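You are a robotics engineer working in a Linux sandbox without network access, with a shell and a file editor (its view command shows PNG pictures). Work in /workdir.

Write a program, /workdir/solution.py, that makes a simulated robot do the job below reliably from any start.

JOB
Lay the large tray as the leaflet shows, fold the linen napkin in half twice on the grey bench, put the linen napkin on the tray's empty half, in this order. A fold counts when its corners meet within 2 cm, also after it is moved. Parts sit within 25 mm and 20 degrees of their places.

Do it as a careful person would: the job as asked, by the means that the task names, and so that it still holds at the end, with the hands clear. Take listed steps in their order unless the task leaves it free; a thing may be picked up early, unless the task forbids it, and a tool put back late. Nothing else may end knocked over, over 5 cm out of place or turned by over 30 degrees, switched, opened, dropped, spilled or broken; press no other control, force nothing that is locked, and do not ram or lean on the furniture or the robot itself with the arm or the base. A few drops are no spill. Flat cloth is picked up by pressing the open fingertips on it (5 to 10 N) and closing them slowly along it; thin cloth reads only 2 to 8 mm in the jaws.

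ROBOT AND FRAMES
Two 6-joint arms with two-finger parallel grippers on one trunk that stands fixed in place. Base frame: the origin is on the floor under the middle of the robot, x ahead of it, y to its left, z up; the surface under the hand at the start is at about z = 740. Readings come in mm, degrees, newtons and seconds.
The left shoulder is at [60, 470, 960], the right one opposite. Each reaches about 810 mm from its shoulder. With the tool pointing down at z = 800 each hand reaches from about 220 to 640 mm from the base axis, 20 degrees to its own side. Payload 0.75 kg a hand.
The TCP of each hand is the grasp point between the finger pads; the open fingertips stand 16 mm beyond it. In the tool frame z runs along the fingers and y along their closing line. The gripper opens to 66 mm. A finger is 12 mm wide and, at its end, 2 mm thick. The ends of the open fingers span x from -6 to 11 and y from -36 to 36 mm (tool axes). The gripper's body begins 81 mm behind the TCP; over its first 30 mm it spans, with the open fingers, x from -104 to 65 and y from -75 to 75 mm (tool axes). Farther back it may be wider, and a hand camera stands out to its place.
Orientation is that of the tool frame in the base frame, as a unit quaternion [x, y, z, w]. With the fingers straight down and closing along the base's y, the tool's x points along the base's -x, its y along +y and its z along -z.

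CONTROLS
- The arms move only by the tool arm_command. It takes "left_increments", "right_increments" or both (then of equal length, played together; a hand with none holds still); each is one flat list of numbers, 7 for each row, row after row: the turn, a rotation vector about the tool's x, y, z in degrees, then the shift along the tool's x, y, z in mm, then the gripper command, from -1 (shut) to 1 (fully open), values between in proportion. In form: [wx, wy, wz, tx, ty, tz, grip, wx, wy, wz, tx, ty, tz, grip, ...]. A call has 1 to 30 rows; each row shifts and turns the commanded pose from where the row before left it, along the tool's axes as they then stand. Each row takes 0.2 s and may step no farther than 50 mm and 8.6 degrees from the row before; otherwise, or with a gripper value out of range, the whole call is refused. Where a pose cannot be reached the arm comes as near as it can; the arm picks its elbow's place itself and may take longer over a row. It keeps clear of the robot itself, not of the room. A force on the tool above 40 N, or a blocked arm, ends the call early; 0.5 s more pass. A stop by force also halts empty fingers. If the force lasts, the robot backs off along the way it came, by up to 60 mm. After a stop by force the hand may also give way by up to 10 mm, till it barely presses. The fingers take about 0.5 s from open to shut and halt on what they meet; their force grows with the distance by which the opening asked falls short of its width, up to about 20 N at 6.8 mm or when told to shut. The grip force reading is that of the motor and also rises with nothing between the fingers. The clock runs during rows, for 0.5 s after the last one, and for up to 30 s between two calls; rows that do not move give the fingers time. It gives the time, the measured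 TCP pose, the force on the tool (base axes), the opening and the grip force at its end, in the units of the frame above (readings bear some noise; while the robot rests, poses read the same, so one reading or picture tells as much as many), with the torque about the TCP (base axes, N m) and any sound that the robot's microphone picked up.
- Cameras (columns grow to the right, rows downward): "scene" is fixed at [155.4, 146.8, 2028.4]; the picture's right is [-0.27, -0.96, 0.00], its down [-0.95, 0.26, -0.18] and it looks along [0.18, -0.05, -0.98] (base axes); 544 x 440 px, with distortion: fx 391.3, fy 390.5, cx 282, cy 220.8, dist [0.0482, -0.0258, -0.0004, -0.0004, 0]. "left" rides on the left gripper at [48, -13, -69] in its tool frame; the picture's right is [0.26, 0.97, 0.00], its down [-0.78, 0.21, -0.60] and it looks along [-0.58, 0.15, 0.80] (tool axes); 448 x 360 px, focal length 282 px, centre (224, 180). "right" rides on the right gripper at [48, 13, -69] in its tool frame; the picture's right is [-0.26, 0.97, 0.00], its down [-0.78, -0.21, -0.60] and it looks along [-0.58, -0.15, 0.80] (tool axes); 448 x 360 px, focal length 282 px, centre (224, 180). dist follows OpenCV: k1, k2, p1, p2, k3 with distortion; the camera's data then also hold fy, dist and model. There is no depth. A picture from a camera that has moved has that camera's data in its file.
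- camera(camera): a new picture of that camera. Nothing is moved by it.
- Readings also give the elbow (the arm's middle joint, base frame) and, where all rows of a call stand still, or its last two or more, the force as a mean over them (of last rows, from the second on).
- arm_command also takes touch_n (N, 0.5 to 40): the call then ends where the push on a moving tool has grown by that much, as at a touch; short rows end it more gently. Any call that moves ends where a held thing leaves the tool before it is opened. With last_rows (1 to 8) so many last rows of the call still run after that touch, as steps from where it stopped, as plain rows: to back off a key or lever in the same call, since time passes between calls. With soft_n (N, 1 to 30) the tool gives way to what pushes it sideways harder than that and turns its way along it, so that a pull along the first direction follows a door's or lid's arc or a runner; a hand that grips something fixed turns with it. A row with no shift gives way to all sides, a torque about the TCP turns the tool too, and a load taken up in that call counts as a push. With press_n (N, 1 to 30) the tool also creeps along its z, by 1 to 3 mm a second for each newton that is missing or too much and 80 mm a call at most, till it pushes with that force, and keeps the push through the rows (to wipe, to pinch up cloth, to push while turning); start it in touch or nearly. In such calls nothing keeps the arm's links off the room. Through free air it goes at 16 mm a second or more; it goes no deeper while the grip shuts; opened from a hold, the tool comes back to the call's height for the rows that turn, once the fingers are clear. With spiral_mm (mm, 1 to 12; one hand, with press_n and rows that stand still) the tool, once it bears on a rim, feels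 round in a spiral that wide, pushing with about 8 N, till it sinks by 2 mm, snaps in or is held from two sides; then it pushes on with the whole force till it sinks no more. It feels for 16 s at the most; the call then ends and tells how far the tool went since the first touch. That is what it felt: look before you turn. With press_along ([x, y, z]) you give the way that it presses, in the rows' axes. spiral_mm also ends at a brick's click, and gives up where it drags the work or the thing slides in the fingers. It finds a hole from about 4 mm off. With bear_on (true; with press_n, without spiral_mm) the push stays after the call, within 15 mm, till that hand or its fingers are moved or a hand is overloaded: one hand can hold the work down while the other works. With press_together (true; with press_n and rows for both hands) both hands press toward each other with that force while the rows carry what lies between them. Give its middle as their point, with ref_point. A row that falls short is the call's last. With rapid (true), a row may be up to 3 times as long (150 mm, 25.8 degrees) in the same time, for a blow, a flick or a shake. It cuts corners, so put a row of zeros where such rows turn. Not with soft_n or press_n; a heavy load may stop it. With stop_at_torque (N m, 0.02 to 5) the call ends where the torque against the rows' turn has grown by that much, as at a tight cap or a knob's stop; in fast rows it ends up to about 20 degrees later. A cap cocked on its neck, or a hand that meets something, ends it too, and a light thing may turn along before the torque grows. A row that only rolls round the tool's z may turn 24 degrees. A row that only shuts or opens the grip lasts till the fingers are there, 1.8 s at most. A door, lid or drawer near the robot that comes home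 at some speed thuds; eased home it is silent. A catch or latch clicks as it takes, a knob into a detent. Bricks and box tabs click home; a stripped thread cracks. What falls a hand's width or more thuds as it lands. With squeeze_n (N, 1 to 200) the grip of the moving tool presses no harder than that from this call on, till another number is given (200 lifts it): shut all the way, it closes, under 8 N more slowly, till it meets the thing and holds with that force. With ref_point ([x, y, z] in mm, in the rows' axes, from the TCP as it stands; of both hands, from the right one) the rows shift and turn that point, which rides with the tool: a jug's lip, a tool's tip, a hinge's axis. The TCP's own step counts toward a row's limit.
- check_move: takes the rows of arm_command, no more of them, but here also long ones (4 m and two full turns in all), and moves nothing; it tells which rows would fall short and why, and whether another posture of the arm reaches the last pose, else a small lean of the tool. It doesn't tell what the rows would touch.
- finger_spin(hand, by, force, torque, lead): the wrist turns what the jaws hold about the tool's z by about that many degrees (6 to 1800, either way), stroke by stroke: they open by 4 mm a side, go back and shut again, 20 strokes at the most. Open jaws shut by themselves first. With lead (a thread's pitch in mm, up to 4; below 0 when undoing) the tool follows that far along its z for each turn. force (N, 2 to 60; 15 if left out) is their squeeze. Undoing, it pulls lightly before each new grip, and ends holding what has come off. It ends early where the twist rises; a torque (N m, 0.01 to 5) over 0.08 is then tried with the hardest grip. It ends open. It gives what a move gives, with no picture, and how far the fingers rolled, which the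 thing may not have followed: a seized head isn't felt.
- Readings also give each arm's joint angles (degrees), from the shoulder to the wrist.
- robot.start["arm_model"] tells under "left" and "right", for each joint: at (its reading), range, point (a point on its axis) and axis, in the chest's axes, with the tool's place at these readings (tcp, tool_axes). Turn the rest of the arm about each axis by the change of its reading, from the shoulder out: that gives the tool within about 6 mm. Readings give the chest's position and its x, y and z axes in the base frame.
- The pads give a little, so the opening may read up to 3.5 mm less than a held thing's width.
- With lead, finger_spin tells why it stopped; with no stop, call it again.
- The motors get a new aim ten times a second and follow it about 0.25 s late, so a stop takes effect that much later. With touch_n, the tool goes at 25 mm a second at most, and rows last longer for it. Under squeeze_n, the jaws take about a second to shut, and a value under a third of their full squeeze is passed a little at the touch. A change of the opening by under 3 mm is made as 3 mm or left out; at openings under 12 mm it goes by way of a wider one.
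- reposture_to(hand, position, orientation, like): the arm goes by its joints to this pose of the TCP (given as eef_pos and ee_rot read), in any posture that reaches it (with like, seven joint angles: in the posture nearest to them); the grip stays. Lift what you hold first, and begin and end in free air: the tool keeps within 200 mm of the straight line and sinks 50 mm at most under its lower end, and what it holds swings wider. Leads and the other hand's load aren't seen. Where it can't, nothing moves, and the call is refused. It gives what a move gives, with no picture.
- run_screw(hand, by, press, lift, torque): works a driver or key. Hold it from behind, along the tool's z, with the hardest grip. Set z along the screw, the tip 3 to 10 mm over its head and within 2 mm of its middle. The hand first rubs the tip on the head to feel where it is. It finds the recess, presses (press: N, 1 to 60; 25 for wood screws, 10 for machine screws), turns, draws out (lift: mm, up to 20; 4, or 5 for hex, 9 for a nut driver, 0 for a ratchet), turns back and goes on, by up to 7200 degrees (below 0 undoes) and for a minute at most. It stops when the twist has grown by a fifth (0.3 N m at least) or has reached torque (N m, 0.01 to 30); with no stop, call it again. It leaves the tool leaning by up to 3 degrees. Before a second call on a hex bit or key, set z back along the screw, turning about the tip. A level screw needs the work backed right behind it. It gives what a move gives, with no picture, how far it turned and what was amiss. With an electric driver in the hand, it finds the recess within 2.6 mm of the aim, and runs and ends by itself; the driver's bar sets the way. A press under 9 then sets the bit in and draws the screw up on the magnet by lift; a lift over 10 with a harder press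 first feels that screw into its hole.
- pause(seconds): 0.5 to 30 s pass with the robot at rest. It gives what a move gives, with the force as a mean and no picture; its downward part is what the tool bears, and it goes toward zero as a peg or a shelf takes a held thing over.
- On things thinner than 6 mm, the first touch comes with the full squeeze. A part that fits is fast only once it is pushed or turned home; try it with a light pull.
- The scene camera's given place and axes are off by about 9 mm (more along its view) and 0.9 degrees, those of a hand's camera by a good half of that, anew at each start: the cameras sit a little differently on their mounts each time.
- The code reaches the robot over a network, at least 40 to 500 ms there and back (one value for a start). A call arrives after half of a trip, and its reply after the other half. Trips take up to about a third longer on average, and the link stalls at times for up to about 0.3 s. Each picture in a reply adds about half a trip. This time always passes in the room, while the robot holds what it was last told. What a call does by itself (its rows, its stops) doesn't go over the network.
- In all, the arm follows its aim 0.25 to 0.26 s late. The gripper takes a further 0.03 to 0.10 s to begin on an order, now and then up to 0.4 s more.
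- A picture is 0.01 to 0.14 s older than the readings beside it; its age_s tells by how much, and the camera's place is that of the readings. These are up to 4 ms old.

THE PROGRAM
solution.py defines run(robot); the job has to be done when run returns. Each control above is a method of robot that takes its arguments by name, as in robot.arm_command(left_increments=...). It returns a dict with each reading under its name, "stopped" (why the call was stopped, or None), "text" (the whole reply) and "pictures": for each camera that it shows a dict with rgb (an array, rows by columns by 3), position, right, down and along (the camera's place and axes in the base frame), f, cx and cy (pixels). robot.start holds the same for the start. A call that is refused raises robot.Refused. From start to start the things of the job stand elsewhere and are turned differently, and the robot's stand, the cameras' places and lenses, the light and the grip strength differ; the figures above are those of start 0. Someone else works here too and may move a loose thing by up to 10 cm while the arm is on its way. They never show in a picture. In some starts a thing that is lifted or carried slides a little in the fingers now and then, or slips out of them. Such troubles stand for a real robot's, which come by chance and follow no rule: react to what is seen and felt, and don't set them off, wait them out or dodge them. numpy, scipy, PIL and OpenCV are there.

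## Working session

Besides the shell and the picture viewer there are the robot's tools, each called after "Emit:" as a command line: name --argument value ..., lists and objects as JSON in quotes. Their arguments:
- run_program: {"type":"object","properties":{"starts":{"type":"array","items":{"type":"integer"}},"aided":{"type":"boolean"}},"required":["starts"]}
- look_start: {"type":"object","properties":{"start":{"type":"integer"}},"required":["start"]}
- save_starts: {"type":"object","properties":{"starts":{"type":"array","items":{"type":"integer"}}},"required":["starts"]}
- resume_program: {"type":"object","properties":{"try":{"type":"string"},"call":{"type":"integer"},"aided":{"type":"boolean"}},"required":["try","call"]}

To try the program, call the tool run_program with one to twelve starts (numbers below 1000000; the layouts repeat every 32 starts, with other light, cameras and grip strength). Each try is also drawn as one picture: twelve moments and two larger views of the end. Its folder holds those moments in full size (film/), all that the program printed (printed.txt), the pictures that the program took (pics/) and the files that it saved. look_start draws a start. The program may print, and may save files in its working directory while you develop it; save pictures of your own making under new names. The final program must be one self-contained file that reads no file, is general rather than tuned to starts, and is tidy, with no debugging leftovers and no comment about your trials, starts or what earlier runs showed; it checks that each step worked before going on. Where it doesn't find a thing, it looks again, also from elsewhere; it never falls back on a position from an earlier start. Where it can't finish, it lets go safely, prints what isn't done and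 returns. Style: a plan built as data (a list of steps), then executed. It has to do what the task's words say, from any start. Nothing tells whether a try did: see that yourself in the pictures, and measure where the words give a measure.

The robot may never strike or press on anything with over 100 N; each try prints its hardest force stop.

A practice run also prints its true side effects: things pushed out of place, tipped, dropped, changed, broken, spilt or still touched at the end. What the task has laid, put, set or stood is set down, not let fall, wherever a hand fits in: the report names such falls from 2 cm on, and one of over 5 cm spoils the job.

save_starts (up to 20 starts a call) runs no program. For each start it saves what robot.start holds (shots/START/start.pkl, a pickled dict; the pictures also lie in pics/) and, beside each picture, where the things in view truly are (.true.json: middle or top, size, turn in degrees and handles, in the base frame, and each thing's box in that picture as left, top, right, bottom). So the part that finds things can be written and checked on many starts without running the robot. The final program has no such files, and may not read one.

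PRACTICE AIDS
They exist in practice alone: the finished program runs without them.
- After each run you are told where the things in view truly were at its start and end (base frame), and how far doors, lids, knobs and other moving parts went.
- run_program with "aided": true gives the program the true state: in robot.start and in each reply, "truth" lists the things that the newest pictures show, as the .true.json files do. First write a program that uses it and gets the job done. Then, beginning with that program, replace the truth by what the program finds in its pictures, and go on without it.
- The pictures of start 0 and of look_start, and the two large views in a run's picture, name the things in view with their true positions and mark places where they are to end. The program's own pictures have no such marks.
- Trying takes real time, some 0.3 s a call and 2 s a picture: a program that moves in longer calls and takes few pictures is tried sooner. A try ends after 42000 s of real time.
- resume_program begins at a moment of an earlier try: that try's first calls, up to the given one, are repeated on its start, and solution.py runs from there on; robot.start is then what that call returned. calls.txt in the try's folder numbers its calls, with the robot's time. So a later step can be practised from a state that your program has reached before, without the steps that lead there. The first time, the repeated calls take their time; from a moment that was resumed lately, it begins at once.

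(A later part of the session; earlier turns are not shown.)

```bash
cd /workdir && cat src/c_things.py src/d_table.py
```

```text
# The things: how they look, what room they take and where they can be held

def in_frame(poses, centre, yaw):
    """Takes poses from the own frame of a thing at this place into the base frame."""
    frame = spin(Z, yaw)
    return centre + (frame @ poses[0][..., None])[..., 0], frame @ poses[1]


def stages(*poses):
    """Joins the hover, near, hold and lifted poses of some holds, which are given by their fingertips."""
    tips, axes = (np.stack(np.broadcast_arrays(*part), 1) for part in zip(*poses))
    return tips - axes[..., 2] * TIP, axes


class Thing:
    """Something on the bench: the middle of its foot and its heading, once it has been seen.

    A thing is searched for in steps of step mm and at the headings yaws. One that is carried also names the jaws'
    opening to take it, their parting to let go, their squeeze, the widths that they read with it, the radius that it
    needs on its way (girth) and how near to its place it has to sit (tolerance).
    """

    centre, yaw = None, 0.0
    rounding, hollow = 0.0, False  # its corners' radius, and whether fingers may reach into it
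    symmetry, free_turn = 180, 0  # the turn after which it looks the same, and the turn that does not matter
    least, slop = 0.4, 2.5  # the score at which it counts as seen, and how far its edges may be off
    distance, pitches = 280, (0, -15, 15)  # from where a hand looks at it
    last_look = 0  # the stage of a hold from which the hand sees it for the last time
    dock, touch = 0, 24  # how far from the front it comes to its place, and the force that ends its way down

    def looks(self):
        return [self.edges()]

    def find(self, view, around, reach):
        """Score, foot and heading of what looks most like the thing within reach of a point."""
        places, yaws = grid(around, reach, self.step, around[2]), np.array(self.yaws, float)
        fits = [fit(view, edges, places, yaws, self.step, self.slop) for edges in self.looks()]
        return max(fits, key=lambda found: found[0])

    def see(self, view, around, reach, level):
        """Takes the thing's place from a view, if it shows clearly there; level gives the height that it stands on."""
        score, centre, yaw = self.find(view, at_height(around, level(around)), reach)
        note("see", self.name, score, centre, yaw)  # dev
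        if score < self.least:
            return False
        if level(centre) != centre[2]:
            _, centre, yaw = self.find(view, at_height(centre, level(centre)), 2 * self.step)
        self.centre = centre
        if len(self.yaws) > 1:
            self.yaw += wrap(yaw - self.yaw, self.symmetry)
        return True

    def still_there(self, view):
        score, centre, _ = self.find(view, self.centre, 115)
        note("hover", self.name, score, centre - self.centre if score else None)  # dev
        return score > 0.08 and gap(centre, self.centre) < 9

    def sits(self, goal, yaw, leeway):
        askew = abs(wrap(self.yaw - yaw, self.symmetry))
        note("bring", self.name, self.centre, self.yaw, "goal", goal, "off", gap(self.centre, goal), askew)  # dev
        return gap(self.centre, goal) < self.tolerance + leeway and askew <= max(11 + leeway, self.free_turn)

    def blocks(self):
        return [Block(self.centre, self.yaw, self.size, self.centre[2] + self.height, self.rounding, self.hollow)]


class Leaflet(Thing):
    name, size, height, step, yaws, least = "leaflet", (195, 420), 265, 16, range(-24, 25, 4), 0.36
    distance, pitches, slop = 520, (25, 10, 35), 14

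    def edges(self):
        """A white sheet that leans back and shows six pictures of the tray."""
        face, foot = spin(Y, -63.0), -X * self.size[0] / 2

        def patch(up, left, height, width, count):
            return sides(foot + (rectangle(height, width) + vec(up, left, 0)) @ face.T, count, face[:, 2])
        pictures = [patch(up, left, 56, 112, 2) for up in (62, 185) for left in (-135, 0, 135)]
        return [(*patch(148, 0, 297, 420, 8), "light", 1), (*map(np.concatenate, zip(*pictures)), "wood", 3)]

    def blocks(self):
        return [Block(self.centre + polar(self.yaw) * 17 * k, self.yaw, (195 - 34 * k, 420), BENCH_Z + 67 * (k + 1))
                for k in range(4)]


class Tray(Thing):
    name, size, height, rounding, hollow, floor = "tray", (266, 381), 16, 70, True, 8
    step, yaws, distance = 14, range(-90, 90, 6), 400

    def edges(self):
        quarter = vec((132, 35, 15), (128, 110, 15), (120, 137, 15), (95, 158, 15), (80, 178, 15), (55, 188, 15))
        half = np.r_[quarter, quarter[::-1] * vec(-1, 1, 1)]
        return [(*sides(np.r_[half, half * vec(-1, -1, 1)], 2), "wood", 1)]

    def spot(self, right, back):
        """A point on the tray's floor, given from its middle."""
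        return self.centre + spin(Z, self.yaw) @ vec(back, -right, self.floor)


class Saucer(Thing):
    name, size, height, rounding, well = "saucer", (153, 153), 21, 76, 7
    step, yaws, symmetry, free_turn, least, distance = 10, [0], 30, 180, 0.35, 300
    opening, parting, squeeze, widths, tolerance, girth = 30, 24, 200, (1, 16), 11, 76

    def edges(self):
        return [(*circle(74, 20), "green", 1)]

    def holds(self, laid=False):
        """One finger slides in under the rim; once lifted, the hand swings down so that the saucer hangs level."""
        around, roll, pitch = combos(range(0, 360, 15), (-90, 90), (50, 42))
        out, axes = polar(around), tool(around + 180, pitch, roll)
        tips = out * 64 + Z * 5.2 + tool(around + 180, pitch + 90)[..., 2] * self.opening / 2
        return stages((tips + out * 50 + Z * 55, axes), (tips + out * 17 + Z * (11 if laid else 3), axes), (tips, axes),
                      (tips + Z * 42, tool(around + 180, 64, roll))), (pitch - 50) / 4


class Cup(Thing):
    name, size, height, rounding = "cup", (104, 104), 63, 52
    step, yaws, symmetry, least, pitches, last_look = 6, [0], 360, 0.38, (-12, 18, 0), 1
    opening, parting, squeeze, widths, tolerance, girth, touch = 36, 24, 200, (1, 12), 9, 56, 8

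    def looks(self):
        """The white rim stands out from a dark ground; over white cloth it does so only from the shaded inside."""
        rim = [(*circle(50, 62.5), "line", 4), (*circle(52, 61), "light", 1), (*circle(52, 61), "green", -1)]
        return rim, [*rim, (*circle(47.5, 62), "light", -3)]

    def see(self, view, *where):
        """The cup counts as seen only with its handle, whose heading is the cup's."""
        if not super().see(view, *where):
            return False
        yaws, bow = np.arange(0, 360.0, 2), np.radians(np.arange(-90, 91, 15))
        ring = np.c_[68 + 13 * np.cos(bow), 0 * bow, 37 + 14 * np.sin(bow)]
        points = [self.centre + ring @ np.swapaxes(spin(Z, yaws + aside), 1, 2) for aside in (0, -16, 16)]
        scores = sum(contrast(view, "glaze", points[0], beside).mean(1) for beside in points[1:]) / 2
        scores = ndimage.gaussian_filter1d(scores, 1.5, mode="wrap")
        yaw = wrap(yaws[scores.argmax()])
        clear = scores.max() > scores[np.abs(wrap(yaws - yaw)) > 20].max() + 0.2
        note("handle", scores.max(), yaw, clear)  # dev
        if clear:
            self.yaw = yaw
        return clear

    def blocks(self):
        handle = Block(self.centre + polar(self.yaw) * 65, self.yaw, (40, 14), self.centre[2] + 56, 7)
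        return [*super().blocks(), handle]

    def holds(self, laid=False):
        """The wall is pinched just under the rim, away from the handle."""
        around, roll, skew = combos(range(45, 316, 15), (-90, 90), (-66, -52, -36, -18, 0, 18, 36, 52, 66))
        axes, steep = (tool(around + 180, 13, roll) @ spin(Y, angle) for angle in (skew, np.clip(skew, -36, 36)))
        tips = polar(around) * 47.5 + Z * 55 + axes[..., 2] * TIP
        return stages((tips - steep[..., 2] * 75, axes), (tips - steep[..., 2] * 32, axes), (tips, axes),
                      (tips + Z * (68 if laid else 46), axes)), -np.abs(skew) / 18


class Holder(Thing):
    name, size, height = "sugar holder", (40, 64), 24


class Sachet(Thing):
    """Its heading runs through its face while it stands in the holder, and along its length once it lies."""

    name, standing = "sugar sachet", True
    step, yaws, least, distance, pitches = 6, range(-90, 90, 12), 0.45, 260, (5, 20, -10)
    opening, parting, squeeze, widths, tolerance, girth, dock = 66, 58, 5, (42, 54), 13, 44, 35

    def __init__(self, holder):
        self.holder = holder

    size = property(lambda self: (6, 50) if self.standing else (72, 50))
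    height = property(lambda self: 77 if self.standing else 5)
    hollow = property(lambda self: not self.standing)

    def edges(self):
        if not self.standing:
            return [(*sides(rectangle(*self.size, 3), 8), "maroon", 1)]
        points, outs = sides(vec((0, -25, 24), (0, 25, 24), (0, 25, 77), (0, -25, 77)), 8, X)
        return [(points[12:28], outs[12:28], "maroon", 2), (*sides(rectangle(*self.holder.size, 8), 5), "green", 1)]

    def see(self, view, around, reach, level):
        """It is looked for as it was last known, standing or lying, and then the other way."""
        for _ in range(2):
            if super().see(view, around, reach, level):
                if self.standing:
                    self.holder.centre, self.holder.yaw = self.centre, self.yaw
                return True
            self.standing = not self.standing
        return False

    def holds(self, laid=False):
        """It is held by its side edges near one end, so that it can swing flat between the fingertips."""
        end, roll, pitch, skew, lean = combos((0, 180), (0, 180), range(5, 56, 10), (0, -10, 10, -20, 20), (25, 35))
        if self.standing and not laid:
            axes = spin(X, skew) @ tool(end, pitch, roll)
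            tips, lift = Z * (63 - np.abs(skew[:, None]) * 0.4) + axes[..., 2] * 6, 42
        else:
            axes = tool(end, -lean, roll)
            tips, lift = polar(end) * 20 + Z * 4.5, 50
        fingers = axes[..., 2]
        liking = -np.abs(pitch + lean - 70) / 20 - np.abs(skew) / 5
        return stages(*((tips + shift, axes) for shift in (-fingers * 75, -fingers * 30, 0, Z * lift))), liking


class Napkin(Thing):
    """Its own y points to an open edge; once it is folded twice, its own x points to the second crease."""

    name, size, height, folds, slides = "napkin", (NAPKIN_SIDE, NAPKIN_SIDE), 8, 0, 0
    step, least, slop, distance, pitches = 12, 0.5, 7, 400, (-15, 0, -15)
    sizes = [size], [(NAPKIN_SIDE, 122), (NAPKIN_SIDE, 100)], [(124, 124), (102, 124), (124, 102), (102, 102)]

    symmetry = property(lambda self: 180 if self.folds == 1 else 90)
    yaws = property(lambda self: self.yaw + np.arange(-self.symmetry / 2, self.symmetry / 2, 5))

    def edges(self):
        return [(*sides(rectangle(*self.size, 1), 12), "cloth", 1)]

    def outline(self, centre, yaw):
        """The corners of the napkin's ideal shape at a place."""
        return centre + rectangle(*self.size, 0.5 + self.folds) @ spin(Z, yaw).T

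    @staticmethod
    def brightness(view):
        return np.exp(view.colours["cloth"] / 4)

    def see(self, view, *where):
        """It is looked for in narrower sizes too, since the creases take up more or less of the cloth."""
        for self.size in self.sizes[self.folds]:
            if super().see(view, *where) and self.measure(view):
                return True
        return False

    def measure(self, view):
        """Finds the corners that it really has, its rim where that lies flat and the middles of two opposite sides."""
        corners = ideal = self.outline(self.centre, self.yaw)
        scale = view.lens[0, 0] / self.distance
        for reach in (14, 7, 4):
            points, outs = sides(corners, 20)
            trace = Trace(view, self.brightness(view), points, np.cross(Z, outs), reach * scale)
            rim = view.onto(trace.pixels, ideal[0, 2])

            def moved(x):
                return ideal + np.c_[x.reshape(4, 2), np.zeros(4)]

            def misfit(x):
                points, outs = sides(moved(x), 20)
                return np.r_[((points - rim) * outs).sum(1)[trace.good], x / 30, (pdist(moved(x)) - pdist(ideal)) / 12]
            corners = moved(least_squares(misfit, (corners - ideal)[:, :2].ravel(), loss="soft_l1").x)
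        to_creases = ((corners[3] - rim) @ polar(self.yaw + vec(-90, 0)).T)[:, :self.folds]
        flat = trace.good & (to_creases > 42).all(1)
        self.corners, self.rim, self.tangents = corners, rim[flat], np.cross(Z, outs)[flat]
        if self.folds == 2:
            self.centre, self.yaw = at_height(corners.mean(0), self.centre[2]), heading(corners[3] - corners[1]) + 45
        self.waist = np.median(np.where(trace.good[:, None], rim, points).reshape(4, 20, 3)[::2, 7:13], axis=1)
        note("corners", corners[:, :2].round(1).tolist(), trace.good.reshape(4, -1).sum(1))  # dev
        return trace.good.reshape(4, -1).sum(1).min() > 4 and flat.sum() > 9

    def as_seen(self, view, point):
        """Where a hand that has this view finds a point of the napkin; None if the napkin no longer lies there."""
        play = 20, 20, 3, 0.05, 0.05, 0.5
        shifted, trace = register(view, self.brightness(view), self.rim, self.tangents, 10, play)
        seen = at_height(view.origin + view.axes @ shifted.axes.T @ (point - shifted.origin), point[2])
        note("as seen", seen - point, int(trace.good.sum()), len(self.rim))  # dev
        return seen if trace.good.sum() > 9 and gap(seen, point) < 7 else None

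    def tips(self, view):
        """The two layers' corners that lie farthest apart, or None; the outline shows some, the stripes the top one."""
        corner, outward = self.corners[1], polar(self.yaw + 135)
        points = grid(corner, 64, 0.5, corner[2] - 1).reshape(257, 257, 3)
        hidden = np.isnan(view.colours["light"])[..., None]
        rgb = sample(np.where(hidden, np.nan, cv2.GaussianBlur(view.rgb, (0, 0), 0.6)), view.project(points))
        white, red = rgb.min(2), np.log((rgb[..., 0] + 4) / (rgb[..., 1] + 4))
        beside, shown, near = self.blocks()[0].beside(points), np.isfinite(white), gap(points, corner) < 54
        inside, outside = shown & (beside < -8), shown & near & (beside > 12)
        if min(inside.sum(), outside.sum()) < 500 or shown[gap(points, corner) < 34].mean() < 0.8:
            return None
        bright = white > (np.median(white[inside]) + np.percentile(white[outside], 75)) / 2
        parts = ndimage.label(near & bright)[0]
        cloth = ndimage.binary_fill_holes(closed(parts == np.bincount(parts.ravel(), parts.ravel() > 0).argmax(), 7))
        share = ndimage.gaussian_filter(np.where(shown, cloth, np.nan), 6, truncate=2)
        tips = points[cloth & (share < 0.425) & (gap(points, corner) < 36)]
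        inside &= ndimage.binary_erosion(closed(bright, 15), iterations=12, border_value=1)
        if not inside.any():
            return None
        parts = ndimage.label(inside & (red > np.percentile(red[inside], (50, 98)).mean()))[0]
        stripes = points[(parts > 0) & (np.bincount(parts.ravel())[parts] > 200)]
        if not len(tips) or not len(stripes):
            return None
        top = stripes[np.argmax(stripes @ outward)] + outward * 30.5
        tips = np.r_[tips[tips @ outward > np.max(tips @ outward) - 13], [top]]
        self.dbg = tips[-1]  # dev
        return tips[list(np.unravel_index(gap(tips[:, None], tips).argmax(), (len(tips),) * 2))]


# Finding things

def park_pose(arm):
    return vec(200, arm.shoulder[1], 1060), tool(0)


def viewpoint(arm, target, blocks, distance, swing, pitch):
    """A pose from which the hand's camera has the target in the open part of its picture."""
    toward = heading(target - arm.shoulder)
    turned, lean, farther = combos((0, -20, 20, -40, 40), range(-25, 60, 5), (0, 50, 100))
    axes = spin(np.cross(Z, polar(toward)), -lean) @ tool(toward + swing + turned, pitch)
    sight = axes @ unit(arm.mount[1] @ vec(0, -0.15, 1))
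    position = target - sight * (distance + farther[:, None]) - axes @ arm.mount[0]
    room = np.minimum(position[:, 2] - BENCH_Z - 60, gap(position, arm.shoulder) - 130)
    eases = np.minimum(ease(arm, position, axes, blocks) - 3, room / 4)
    best = np.argmax(np.minimum(eases, ENOUGH) - np.abs(turned) / 20 - np.abs(lean) / 10 - farther / 25)
    return position[best], axes[best]


class Table:
    """What is known about the bench and the things on it, and the ways of looking at them."""

    MIDDLE, REACH = vec(540, -80, BENCH_Z), (310, 660)

    def __init__(self, rig):
        self.rig = rig
        self.tray, self.leaflet, self.napkin = Tray(), Leaflet(), Napkin()
        self.saucer, self.cup, self.holder = Saucer(), Cup(), Holder()
        self.sachet = Sachet(self.holder)
        self.solids = self.leaflet, self.tray, self.saucer, self.cup, self.sachet, self.holder
        self.front = None

    def blocks(self, but=None):
        known = [thing for thing in self.solids if thing is not but and thing.centre is not None]
        return [block for thing in known for block in thing.blocks()]

    def level(self, thing, point):
        """The height of what the thing would stand on at this point."""
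        tray, saucer = self.tray, self.saucer
        on_tray = thing is not tray and tray.centre is not None and tray.blocks()[0].beside(point) < 0
        on_saucer = thing is self.cup and saucer.centre is not None and gap(point, saucer.centre) < 45
        return BENCH_Z + tray.floor * on_tray + saucer.well * on_saucer

    def free_spots(self, thing):
        """Spots between the arms that have room for the thing, the handiest first."""
        spots = grid((430, 0), (140, 240), 20.0, BENCH_Z)
        radius = thing.size[0] / 2 + 25 * (thing is self.cup)
        gaps = [block.beside(spots) for block in self.blocks(thing)]
        room = np.min([spots[:, 0] - self.front, *gaps], axis=0) - radius
        reach = np.max([gap(spots, arm.shoulder) for arm in self.rig.arms], axis=0)
        off_cloth = np.minimum(self.napkin.blocks()[0].beside(spots), radius)
        chosen = [spot for spot in [self.tray.spot(-85, 0)] if gap(spot, self.rig.left.shoulder) < 700]
        for index in np.argsort(np.abs(reach - 600) / 3 - np.minimum(room, 60) - np.maximum(off_cloth, 0) / 2):
            if room[index] > 8 and all(gap(spots[index], spot) > 70 for spot in chosen):
                chosen.append(spots[index])
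        return chosen[:8]

    def park(self, *arms):
        away = {arm: park_pose(arm) for arm in arms if np.linalg.norm(arm.pose[0] - park_pose(arm)[0]) > 30}
        if away:
            self.rig.travel(away, self.blocks(), rest=2)

    def send(self, arm, pose, opening=66):
        """Takes one hand to a pose in free air, with the other one out of its way."""
        self.park(self.rig.other(arm))
        arm.grip = opening / 33 - 1
        for _ in range(2):
            stopped = self.rig.travel({arm: pose}, self.blocks(), rest=3)
            if not stopped or "out of reach" in stopped:
                return
            self.rig.move(arm, arm.pose[0] + Z * 40)
        raise Trouble(f"the {arm.name} hand met something on its way")

    def look_at(self, point, distance, swing, pitch):
        """A view of the point from the hand that is to work there."""
        arm = self.rig.right if gap(point, self.rig.right.shoulder) < 700 or point[1] < 0 else self.rig.left
        self.send(arm, viewpoint(arm, point, self.blocks(), distance, swing, pitch))
        return self.rig.look(arm)

    def overview(self):
        self.park(*self.rig.arms)
        return self.rig.look()

    def see(self, thing, view, around, reach):
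        return thing.see(view, around, reach, lambda point: self.level(thing, point))

    def spots(self, thing, view, around, reach):
        """Whether the view shows where the thing is, if not yet all about it."""
        before = thing.centre
        self.see(thing, view, around, reach)
        return thing.centre is not before

    def leads(self, thing, overview=None):
        """Looks all over the bench, in an overview and then from the hands; yields wherever the thing seems to be."""
        if self.spots(thing, overview or self.overview(), self.MIDDLE, self.REACH):
            yield thing.centre
        for x, y in ((420, 0), (420, -330), (640, -330), (640, 0), (640, 330), (420, 330)):
            point = vec(x, y, BENCH_Z)
            if self.spots(thing, self.look_at(point, 480, 0, thing.pitches[0]), point, 280):
                yield thing.centre
        raise Trouble(f"the {thing.name} cannot be made out anywhere")

    def locate(self, thing):
        """Takes a close look at a thing, from other sides too, and searches for it if it has gone; returns the view."""
        TAG[0] = "locate " + thing.name  # dev
        leads = self.leads(thing)
        while True:
            for swing, pitch in zip((0, 35, -35), thing.pitches):
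                view = self.look_at(thing.centre + Z * thing.height / 2, thing.distance, swing, pitch)
                if self.see(thing, view, thing.centre, 130):
                    report(self, thing)  # dev
                    return view
            next(leads)


# Calibration and survey

class Sighting:
    """The napkin's edges in an uncalibrated picture, with the joint angles at which a hand took it."""

    def __init__(self, rig, arm, napkin):
        self.arm, self.angles = arm, arm and arm.angles
        self.view = rig.picture(arm.name if arm else "scene")
        places = grid(napkin.centre, 130, 20, BENCH_Z)
        score, centre, yaw = fit(self.view, napkin.edges(), places, np.arange(0, 90.0, 6), 24, 24)
        self.clear = score > 0.35
        if self.clear:
            points, outs = sides(napkin.outline(centre, napkin.yaw + wrap(yaw - napkin.yaw, 90)), 30)
            self.trace = register(self.view, napkin.brightness(self.view), points, np.cross(Z, outs), 32)[1]
            self.clear = np.sort(self.trace.good.reshape(4, -1).sum(1))[1] > 5 and self.trace.good.sum() > 45
        note("sighting", score, centre, yaw, self.clear)  # dev

    def differs_from(self, other):
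        """Whether the napkin has moved between two sightings from the same place."""
        return self.clear and other.clear and np.median(gap(self.trace.pixels, other.trace.pixels)) > 1.5

    def calibrated(self, errors):
        return self.arm.calibrated(self.view, self.angles, errors) if self.arm else self.view.shifted(errors)


def fingertips(arm):
    """Points in the tool frame on the outline that the open fingertips show the hand's camera, and the way along it."""
    far = vec((-5.9, 33, -2), (-2.0, 33, 16.2), (8.1, 33, 16.2), (13.9, 33, -2))
    near = vec((15.0, -33, -2), (8.1, -33, 16.4), (-2.3, -33, 16.5), (-4.2, -33, -2))
    starts, ends = (np.r_[far[part], near[part]] * vec(1, arm.side, 1) for part in (slice(0, 3), slice(1, 4)))
    t = np.linspace(0.2, 0.8, 6)[:, None, None]
    return (starts + (ends - starts) * t).reshape(-1, 3), np.tile(unit(ends - starts) * arm.side, (6, 1))


def fit_calibration(rig, napkin, sightings):
    """Joint offsets, camera mounts, the scene camera's place and the napkin's; and each sighting's misfit in pixels."""
    spread = np.r_[np.tile([0.7, 0.3, 0.3, 2.5, 1.5, 3, 5, 5, 5, 0.4, 0.4, 0.4], 2), 6, 6, 10, 0.6, 0.6, 0.6]
    own = {rig.left: slice(0, 12), rig.right: slice(12, 24), None: slice(24, 30)}
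    views = {arm: [s.view for s in sightings if s.arm is arm] for arm in rig.arms}
    fingers = {}

    def misfits(x):
        points = sides(napkin.outline(napkin.centre + vec(*x[30:32], 0), napkin.yaw + x[32]), 30)[0]
        return ([s.trace.misfit(s.calibrated(x[own[s.arm]]), points) for s in sightings]
                + [trace.misfit(arm.mounted(views[arm][0], x[own[arm]]), fingertips(arm)[0])
                   for arm, trace in fingers.items()])

    def solve(x):
        return least_squares(lambda x: np.concatenate([*misfits(x), x[:30] / spread]), x, loss="soft_l1").x

    x = solve(np.zeros(33))
    note("napkin only", x, [round(np.sqrt(np.mean(m ** 2)), 2) for m in misfits(x)])  # dev
    for arm in rig.arms:
        brightest = np.max([cv2.GaussianBlur(view.rgb.mean(2), (0, 0), 0.7) for view in views[arm]], axis=0)
        trace = register(arm.mounted(views[arm][0], x[own[arm]]), brightest, *fingertips(arm), 6)[1]
        if trace.good.sum() > 27:
            fingers[arm] = trace
    x = solve(x)
    note("with fingers", x, [round(np.sqrt(np.mean(m ** 2)), 2) for m in misfits(x)], [int(t.good.sum()) for t in fingers.values()])  # dev
    return x, vec(*[np.sqrt(np.mean(m ** 2)) for m in misfits(x)[:len(sightings)]])


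def calibrate(table):
    """Finds the errors of both arms and of all cameras from pictures of the napkin lying still."""
    rig, napkin = table.rig, table.napkin
    for _ in range(3):
        overview = table.overview()
        next(table.leads(napkin, overview))
        table.spots(table.leaflet, overview, table.MIDDLE, table.REACH)
        table.park(*rig.arms)
        TAG[0] = "calibrate"  # dev
        sightings = [Sighting(rig, None, napkin)]
        for arm in rig.arms:
            for swing, pitch in ((0, 28), (60, 0), (0, 0), (-60, 0), (20, -18)):
                table.send(arm, viewpoint(arm, napkin.centre, table.blocks(), 400, swing * arm.side, pitch))
                sightings.append(Sighting(rig, arm, napkin))
        table.park(*rig.arms)
        if Sighting(rig, None, napkin).differs_from(sightings[0]):
            continue
        sightings = [s for s in sightings if s.clear]
        while all(sum(s.arm is arm for s in sightings) > 2 for arm in rig.arms):
            x, misfits = fit_calibration(rig, napkin, sightings)
            if misfits.max() < 0.7:
                rig.left.errors, rig.right.errors, rig.scene_error = x[:12], x[12:24], x[24:30]
                napkin.centre, napkin.yaw = napkin.centre + vec(*x[30:32], 0), napkin.yaw + x[32]
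                return
            del sightings[misfits.argmax()]
    raise Trouble("the pictures of the napkin do not agree")


def front_edge(table):
    """The x of the bench's front edge: the last long step in brightness between the robot and the tray."""
    tray = table.tray
    nearest = tray.centre[0] - tray.size[0] / 2
    TAG[0] = "front"  # dev
    for aside, pitch in ((60, -25), (-40, -15), (140, -35)):
        view = table.look_at(vec(nearest - 30, tray.centre[1] + aside, BENCH_Z), 330, 0, pitch)
        strip = grid((nearest - 68, tray.centre[1] + aside), (55, 150), 2.5, BENCH_Z).reshape(45, -1, 3)
        light = np.log(sample(view.rgb.mean(2), view.project(strip)) + 4)
        steps = np.abs(np.nan_to_num(np.clip(light[3:] - light[:-3], -0.3, 0.3)).mean(1))
        note("front", strip[np.flatnonzero(steps >= 0.7 * steps.max())[-1], 0, 0], steps.max(), (steps * 100).astype(int))  # dev
        if steps.max() > 0.07:
            return strip[np.flatnonzero(steps > 0.7 * steps.max())[-1], 0, 0] - 3
    return nearest - 30


def survey(table):
    """Finds every thing, and the front edge of the bench."""
    TAG[0] = "survey"  # dev
    overview = table.overview()
    for thing in table.solids[:-1]:
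        next(table.leads(thing, overview))
    table.locate(table.leaflet)
    table.locate(table.tray)
    table.front = front_edge(table)
```

```bash
cd /workdir && cat src/e_dishes.py src/g_plan.py src/f_zdev.py
```

```text
# Laying the tray

def lower(rig, arm, pose, touch):
    """Takes a held thing down to the pose, or as far as it goes; a single stop may be just the joints' friction."""
    stalls = 0
    while stalls < 2:
        before = arm.pose[0]
        if not rig.follow({arm: [pose]}, step=6, swing=2.5, rest=2, touch_n=touch):
            break
        stalls = stalls + 1 if np.linalg.norm(arm.pose[0] - pose[0]) > np.linalg.norm(before - pose[0]) - 3 else 0
        note("touch", arm.pose[0] - pose[0], arm.force, stalls, rig.reply["stopped"])  # dev


def hold_eases(arm, thing, holds, centre, yaws, blocks):
    """The ease of each hold (second axis) on a thing at this centre with each heading (first axis)."""
    return ease(arm, *in_frame(holds, centre, yaws[:, None, None]), blocks, thing.parting).min(-1)


class Transfer:
    """One hand's way of taking a thing to a place."""

    def __init__(self, arm, thing, goal, yaws, blocks):
        self.arm, self.thing, self.goal, self.start = arm, thing, goal, (thing.centre, thing.yaw)
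        (taken, liking), (laid, _) = thing.holds(), thing.holds(laid=True)
        taking = hold_eases(arm, thing, taken, thing.centre, vec(thing.yaw), blocks)
        putting = hold_eases(arm, thing, laid, goal, yaws, blocks)
        ends, turns = np.minimum(taking, putting), wrap(yaws - thing.yaw)
        merit = (np.minimum(taking, ENOUGH) + np.minimum(putting, ENOUGH)) / 2 + liking - np.abs(turns)[:, None] / 120
        promising = np.argsort(-merit - np.minimum(ends, 5), axis=None)[:24]
        pick, detour, bulge = combos(promising, (0, 1), range(-150, 151, 50))
        yaw, hold = np.unravel_index(pick.astype(int), merit.shape)
        turns = turns[yaw] - 360 * detour * np.sign(turns[yaw])
        t = np.linspace(0, 1, 13)[:, None, None]
        across = np.cross(Z, polar(heading(goal - thing.centre)))
        centres = thing.centre + (goal - X * thing.dock - thing.centre) * t + across * bulge[:, None] * 4 * t * (1 - t)
        lifted, lowered = [[part[hold, 3] for part in poses] for poses in (taken, laid)]
        swing = turn_of(np.swapaxes(lifted[1], 1, 2) @ lowered[1])
        carried = lifted[0] + (lowered[0] - lifted[0]) * t, lifted[1] @ np.array([turn(swing * share) for share in t])
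        way = in_frame(carried, centres, thing.yaw + turns * t[..., 0])
        passed = [block for block in blocks
                  if block.top > BENCH_Z + 20 and block.beside(np.array([thing.centre, goal])).min() > 0]
        room = [(block.beside(centres[1:-1]).min(0) - thing.girth + 4) / 2 for block in passed]
        passing = np.min([ease(arm, *way, blocks, thing.parting).min(0), *room], axis=0)
        smooth = np.abs(np.diff(arm.joints(*way), axis=0)).max((0, 2)) < 45
        eases = np.where(smooth, np.minimum(ends[yaw, hold], passing), -99)
        rating = np.minimum(eases, 6) + np.minimum(passing, 12) / 2 + merit[yaw, hold] - detour - np.abs(bulge) / 100
        best = rating.argmax()
        note("passing", passing[best], ends[yaw, hold][best], bulge[best], detour[best])  # dev
        self.ease, self.yaw = eases[best], yaws[yaw[best]]
        self.taking = list(zip(*in_frame([part[hold[best]] for part in taken], *self.start)))
        self.way = list(zip(*[part[:, best] for part in way]))
        self.putting = list(zip(*in_frame([part[hold[best]] for part in laid], goal, self.yaw)))

    def approach(self, table, sure):
        """Brings the hand up to the thing for a last look, and draws back if the thing has left its place."""
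        rig, arm, thing = table.rig, self.arm, self.thing
        table.send(arm, self.taking[0], thing.opening)
        rig.follow({arm: self.taking[:thing.last_look + 1]}, step=20, rest=2)
        TAG[0] = "hover " + thing.name  # dev
        there = thing.still_there(rig.look(arm)) or sure
        if not there:
            rig.follow({arm: self.taking[:1]}, step=20)
        return there

    def run(self, rig):
        """Goes on from the approach; whatever happens, it ends with an empty hand above the bench."""
        arm, thing = self.arm, self.thing
        (hover, near, hold, lifted), (clear, away, laid, _) = self.taking, self.putting
        stopped = (rig.follow({arm: [near]}, step=20) or rig.follow({arm: [hold]}, step=7)
                   or np.linalg.norm(arm.pose[0] - hold[0]) > 11)
        note("arrived", thing.name, arm.pose[0] - hold[0])  # dev
        if not stopped:
            rig.jaws([arm], 0, rest=4, squeeze_n=thing.squeeze)
        snap(rig, "shut", arm.name); show(rig, "shut", arm)  # dev
        if stopped or not thing.widths[0] < arm.width < thing.widths[1]:
            return self.let_go(rig, near, hover)
        thing.standing = False
        stopped = (rig.follow({arm: [lifted]}, step=9, swing=3, rest=0)
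                   or rig.follow({arm: self.way[1:]}, step=22, swing=5))
        snap(rig, "over", arm.name); show(rig, "over", arm)  # dev
        if stopped:
            position, axes = arm.pose
            thing.centre = at_height(position, BENCH_Z)
            if arm.width > thing.widths[0] and arm.grip_force > 2:
                lower(rig, arm, (at_height(position, hold[0][2]), axes), thing.touch)
            return self.let_go(rig, (arm.pose[0] - axes[:, 2] * 25, axes), (position - axes[:, 2] * 50 + Z * 30, axes))
        lower(rig, arm, laid, thing.touch)
        snap(rig, "down", arm.name); show(rig, "down", arm)  # dev
        thing.centre, thing.yaw = self.goal, self.yaw
        return self.let_go(rig, away, clear)

    def let_go(self, rig, *poses):
        rig.jaws([self.arm], self.thing.parting, squeeze_n=200)
        rig.follow({self.arm: poses[:1]}, step=8, rest=0)
        rig.follow({self.arm: poses[1:]}, step=20, rest=0)


def plan_transfer(table, thing, goal, yaw, direct):
    """The transfer that takes a thing to its goal or, if no hand does that well, to where the other takes over."""
    rig, blocks = table.rig, table.blocks(thing)
    yaws = yaw + np.arange(0, 360, thing.symmetry)
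    giver, taker = (min(rig.arms, key=lambda arm: gap(arm.shoulder, point)) for point in (thing.centre, goal))
    best = Transfer(taker, thing, goal, yaws, blocks)
    rating = best.ease + 4.5 * (direct or giver is taker)
    holds, turns = thing.holds(laid=True)[0], thing.yaw + np.arange(0, 360, 30)
    at_goal = np.minimum(hold_eases(taker, thing, holds, goal, yaws, blocks).max(0) + 3, ENOUGH)
    for spot in table.free_spots(thing):
        if rating > 5:
            break
        onward = np.minimum(hold_eases(taker, thing, holds, spot, turns, blocks), at_goal).max(1)
        if onward.max() > rating:
            first = Transfer(giver, thing, spot, turns[onward > onward.max() - 1], blocks)
            if min(first.ease, onward.max()) > rating:
                best, rating = first, min(first.ease, onward.max())
    if best.ease < 0:
        raise Trouble(f"no hand can take the {thing.name} from where it is")
    return best


def first_amiss(table, parts, leeway):
    """The first of the parts, given as (thing, its place), that is not seen to sit at its place, and that place."""
    *earlier, (latest, _) = parts
    table.locate(latest)
    view = table.locate(table.tray) if table.level(latest, latest.centre) > BENCH_Z else None
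    for thing, place in earlier:
        if view and not thing.still_there(view):
            table.locate(thing)
    for thing, place in parts:
        if not thing.sits(*place(table), leeway if thing is latest else max(leeway, 6)):
            return thing, *place(table)
    return None


def lay(table, *parts):
    """Sets the last of the parts at its place, and corrects it and the earlier ones till all are seen to sit right."""
    rig, cup, doubted, relayed = table.rig, table.cup, None, {table.sachet}
    for attempt in range(12):
        amiss = first_amiss(table, parts, np.clip(attempt - 3, 0, 6))
        if not amiss:
            return
        thing, goal, yaw = amiss
        if thing is table.saucer and gap(cup.centre, thing.centre) < 110:
            aside = max(table.tray.spot(-85, 0), *table.free_spots(cup), key=lambda spot: gap(spot, thing.centre) > 145)
            thing, goal, yaw = cup, aside, cup.yaw
        transfer = plan_transfer(table, thing, goal, yaw, thing in relayed)
        note("plan", thing.name, transfer.arm.name, transfer.goal, transfer.yaw, "ease", transfer.ease, "tool", transfer.taking[2][1][:, 2].round(2).tolist(), transfer.putting[2][1][:, 2].round(2).tolist())  # dev
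        if transfer.approach(table, doubted is not None and gap(doubted, thing.centre) < 4):
            transfer.run(rig)
            doubted = None
            relayed |= set() if transfer.goal is goal else {thing}
        else:
            doubted = thing.centre
        if thing is not parts[-1][0]:
            table.locate(thing)
    raise Trouble(f"the {thing.name} does not sit at its place")


# The steps and the plan

def take_napkin(table, action, aim):
    """Pinches the napkin where the action's plan says, looking again and trying again where that is needed."""
    rig, napkin, doubted = table.rig, table.napkin, None
    for _ in range(6):
        poses = take_aim(table, action.plan(table, aim), doubted is not None and gap(doubted, napkin.centre) < 12)
        doubted = None if poses else napkin.centre
        if poses:
            if action.take(rig, poses) and action.run_through(rig, napkin):
                return table.locate(napkin)
            release(rig, poses)
        table.locate(napkin)
    raise Trouble("the napkin cannot be picked up")


def fold(table, action, following):
    table.locate(table.napkin)
    take_napkin(table, action, following)


def even_out(table):
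    """Looks closely whether the four corners meet, and slides them together for as long as they do not."""
    rig, napkin, spread = table.rig, table.napkin, np.inf
    for attempt, height in enumerate((130, 140, 150, 140)):
        corner, across = napkin.corners[1], napkin.yaw + 45
        arm = corner_hold(table, rig.arms, corner, across)[0]
        table.send(*corner_hold(table, [arm], corner, across, 0, vec(40, 0, -height)))
        TAG[0] = "tips"  # dev
        tips = napkin.tips(rig.look(arm))
        note("RESULT tips", None if tips is None else gap(*tips), "true", true_spread(rig))  # dev
        if tips is None:
            table.locate(napkin)
            continue
        spread = gap(*tips)
        if attempt == 3 or spread < min(15 + 3 * napkin.slides, 20):
            break
        slide_together(table, arm, tips)
    if spread > 22:
        print("The napkin's corners are not seen to meet.")


def put_napkin(table, action, right, back):
    table.locate(table.tray)
    table.locate(table.napkin)
    goal = table.tray.spot(right, back)
    take_napkin(table, action, goal)
    note("RESULT carry", table.napkin.centre - goal, table.napkin.yaw)  # dev
    if gap(table.napkin.centre, goal) > 50:
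        raise Trouble("the napkin lies off the middle of the tray's empty half")


def confirm(table, *parts):
    amiss = first_amiss(table, parts, 9)
    if amiss:
        raise Trouble(f"the {amiss[0].name} has left its place")


def saucer_place(table):
    return table.tray.spot(88, 39), 0


def cup_place(table):
    """The cup stands in the saucer's well with its handle toward the robot."""
    return table.saucer.centre + Z * 4, table.tray.yaw + 180


def sachet_place(table):
    """The sachet goes a little farther forward where the saucer would leave no room for a finger."""
    spot, backward = table.tray.spot(86, -79), polar(table.tray.yaw)
    return spot - backward * np.clip(117 - (table.saucer.centre - spot) @ backward, 0, 10), table.tray.yaw + 90


def make_plan(table):
    """The job as a list of steps: what each does in words, its function and what that is given."""
    saucer, cup, sachet = (table.saucer, saucer_place), (table.cup, cup_place), (table.sachet, sachet_place)
    first = Fold(half=124, inset=16, opening=57, bias=1, low=7, taut=1,
                 lays=(range(360, 461, 20), range(-120, 161, 20), range(-115, -64, 10), (145, 165, 185)))
    second = Fold(half=48, inset=14, opening=60, bias=0.5, low=13, taut=0,
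                  lays=(range(380, 531, 15), range(-60, 161, 20), (-15, 0, 15), (178, 205, 230)))
    drag = Drag()
    return [
        ("calibrate the arms and the cameras", calibrate),
        ("find the things on the bench", survey),
        ("set the saucer on the tray", lay, saucer),
        ("set the cup on the saucer", lay, saucer, cup),
        ("lay the sugar sachet in front of the saucer", lay, saucer, cup, sachet),
        ("fold the napkin in half", fold, first, second),
        ("fold the napkin in half again", fold, second, drag),
        ("make the napkin's corners meet", even_out),
        ("put the napkin on the tray's empty half", put_napkin, drag, -88, 8),
        ("make the napkin's corners meet on the tray", even_out),
        ("see that the tray is still laid", confirm, saucer, cup, sachet),
    ]


def let_go_safely(table):
    """Sets down whatever a hand still holds and takes both hands clear."""
    rig = table.rig
    for arm in rig.arms:
        arm.push = 0.0
        position, axes = arm.pose
        if arm.grip < -0.9 and arm.width > 0.7:
            lower(rig, arm, (at_height(position, BENCH_Z + 25), axes), 8)
            rig.jaws([arm], arm.width + 12, squeeze_n=200)
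        if position[2] < BENCH_Z + 120:
            rig.move(arm, at_height(arm.pose[0], BENCH_Z + 140), step=15)
    table.park(*rig.arms)


@dev  # dev
def run(robot):
    table = Table(Rig(robot))
    begin(table)  # dev
    plan = make_plan(table)
    for index, (name, step, *details) in enumerate(plan):
        try:
            step(table, *details)
            done(table, name)  # dev
        except Exception as reason:
            if not isinstance(reason, Trouble): note(traceback.format_exc())  # dev
            print(f"Could not {name}: {reason}.")
            print("Not done:", "; ".join(entry[0] for entry in plan[index:]) + ".")
            note("TROUBLE", name, reason)  # dev
            break
    let_go_safely(table)
    snap(table.rig, "final", "scene")  # dev


import pickle, traceback
np.set_printoptions(precision=1, suppress=True, linewidth=220)
LOG = []; NOTES = []; TAG = ['']; VARIANT = {}; A = np.array
def note(*a):
    NOTES.append(' '.join(str(round(float(x), 2)) if isinstance(x, (float, np.floating)) else str(x).replace('np.float64', '') for x in a))
def thing(truth, name):
    return next((t for t in truth or [] if t['name'] == name), None)
def _picture(self, name):
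    r = self.robot.camera(camera=name); pic = r['pictures'][name]; self.truth = r.get('truth')
    LOG.append(dict(tag=TAG[0], cam=name, pic=pic, truth=self.truth, t=r.get('time_s'), scene_error=self.scene_error.copy(), arms={a.name: copy.deepcopy(a.__dict__) for a in self.arms}))
    note('pic', len(LOG) - 1, name, TAG[0], r.get('time_s'))
    return View(pic)
Rig.picture = _picture
def snap(rig, tag, *cams):
    TAG[0] = tag
    for c in cams: rig.picture(c)
    TAG[0] = ''
def show(rig, tag, *arms):
    for a in arms:
        note(f"{tag} {a.name[0]} t={rig.reply['time_s']} pos {a.pose[0]} lag {a.aim[0] - a.reading[0]} {turn_of(a.aim[1] @ a.reading[1].T)} F {a.force} w {a.width} g {rig.reply[a.name + '_finger_force']} stop {rig.reply['stopped']}")
def dev(main):
    def run(robot):
        try: main(robot)
        except Exception: NOTES.append(traceback.format_exc()); print('CRASH', traceback.format_exc()[-300:])
        pickle.dump(LOG, open('log.pkl', 'wb')); pickle.dump(CALLS, open('calls.pkl', 'wb')); open('notes.txt', 'w').write('\n'.join(NOTES) + '\n')
    return run
def cloth(rig, tag=''):
    t = thing(rig.truth, 'linen napkin')
    if t:
        c = np.array(t['own_corners']); note('  napkin', tag, c.astype(int).tolist(), t['top_z'], t['lies_open'], np.array(t['corners'])[:, :2].astype(int).tolist()); return c
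NAMES = {'tray': 'large wooden tray', 'saucer': 'green saucer', 'cup': 'green cup', 'napkin': 'linen napkin'}
def true_place(truth, name):
    t = thing(truth, NAMES.get(name, name))
    if not t: return None
    c, yaw = A(t['centre']), t.get('yaw', 0.); standing = name == 'sugar sachet' and 80 < t['tilt'] < 100
    if name == 'cup': c = c - polar(yaw) * 16.5
    elif name not in ('saucer', 'napkin'): yaw += 90
    return at_height(c, 740 if standing or name == 'napkin' else t['foot_top_z'][0]), yaw, standing
def report(table, th):
    p = true_place(table.rig.truth, th.name)
    if p: note('ERR', th.name, th.centre - p[0], round(wrap(th.yaw - p[1], th.symmetry)) if th.name not in ('saucer', 'napkin') else '')
    if th.name == 'napkin': cloth(table.rig, 'seen')
def note_pinch(rig, poses, before):
    for arm, pose in poses.items():
        across = pose[1][:, 1] * np.sign(pose[1][:, 1] @ (pose[0] - arm.shoulder))
        note("REL pinch", arm.name[0], "level", *[round(np.degrees(p[1][:, 1] @ across * p[1][2, 1]), 1) for p in (before[arm], arm.pose)], "shift", *[round((tip_of(p) - tip_of(pose)) @ across, 1) for p in (before[arm], arm.pose)], "z", round(tip_of(before[arm])[2] - 740, 1), "F", round(arm.force[2]), "w", arm.width, rig.reply["stopped"])
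def begin(table):
    k = int(abs(table.rig.robot.start['pictures']['scene']['position'][0] * 10)); vary(k); note('VARIANT', VARIANT)
def vary(k): pass
def PROBE(fold, rig): pass
def FAKE(fold, poses, empty): return empty
def done(table, name):
    extra = ''
    if 'napkin' in name and 'calib' not in name:
        t = thing(table.rig.truth, 'linen napkin')
        if t:
            c = A(t['own_corners']); d = np.linalg.norm(c[:, None] - c, axis=2)
            extra = np.sort(d, 1)[:, 1].round().tolist() if table.napkin.folds == 1 else round(d.max())
    note('RESULT', name, table.rig.reply['time_s'], extra)
CALLS = []
_send = Rig.send
def _logged(self, rows, **options):
    before = {a.name: a.aim for a in self.arms}; out = _send(self, rows, **options)
    CALLS.append(dict(tag=TAG[0], options=options, reply={k: v for k, v in self.reply.items() if k not in ('pictures', 'text', 'truth')}, arms={a.name: copy.deepcopy(a.__dict__) for a in self.arms}, moved=[a.name for a in rows]))
    if out and 'touch_n' not in options: note('STOP', self.reply['time_s'], out, [(a.name, a.pose[0].round().tolist(), a.force.round().tolist()) for a in rows])
    return out
Rig.send = _logged
def true_spread(rig):
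    t = thing(getattr(rig, 'truth', None), 'linen napkin')
    return t and round(pdist(A(t['own_corners'])).max())
```

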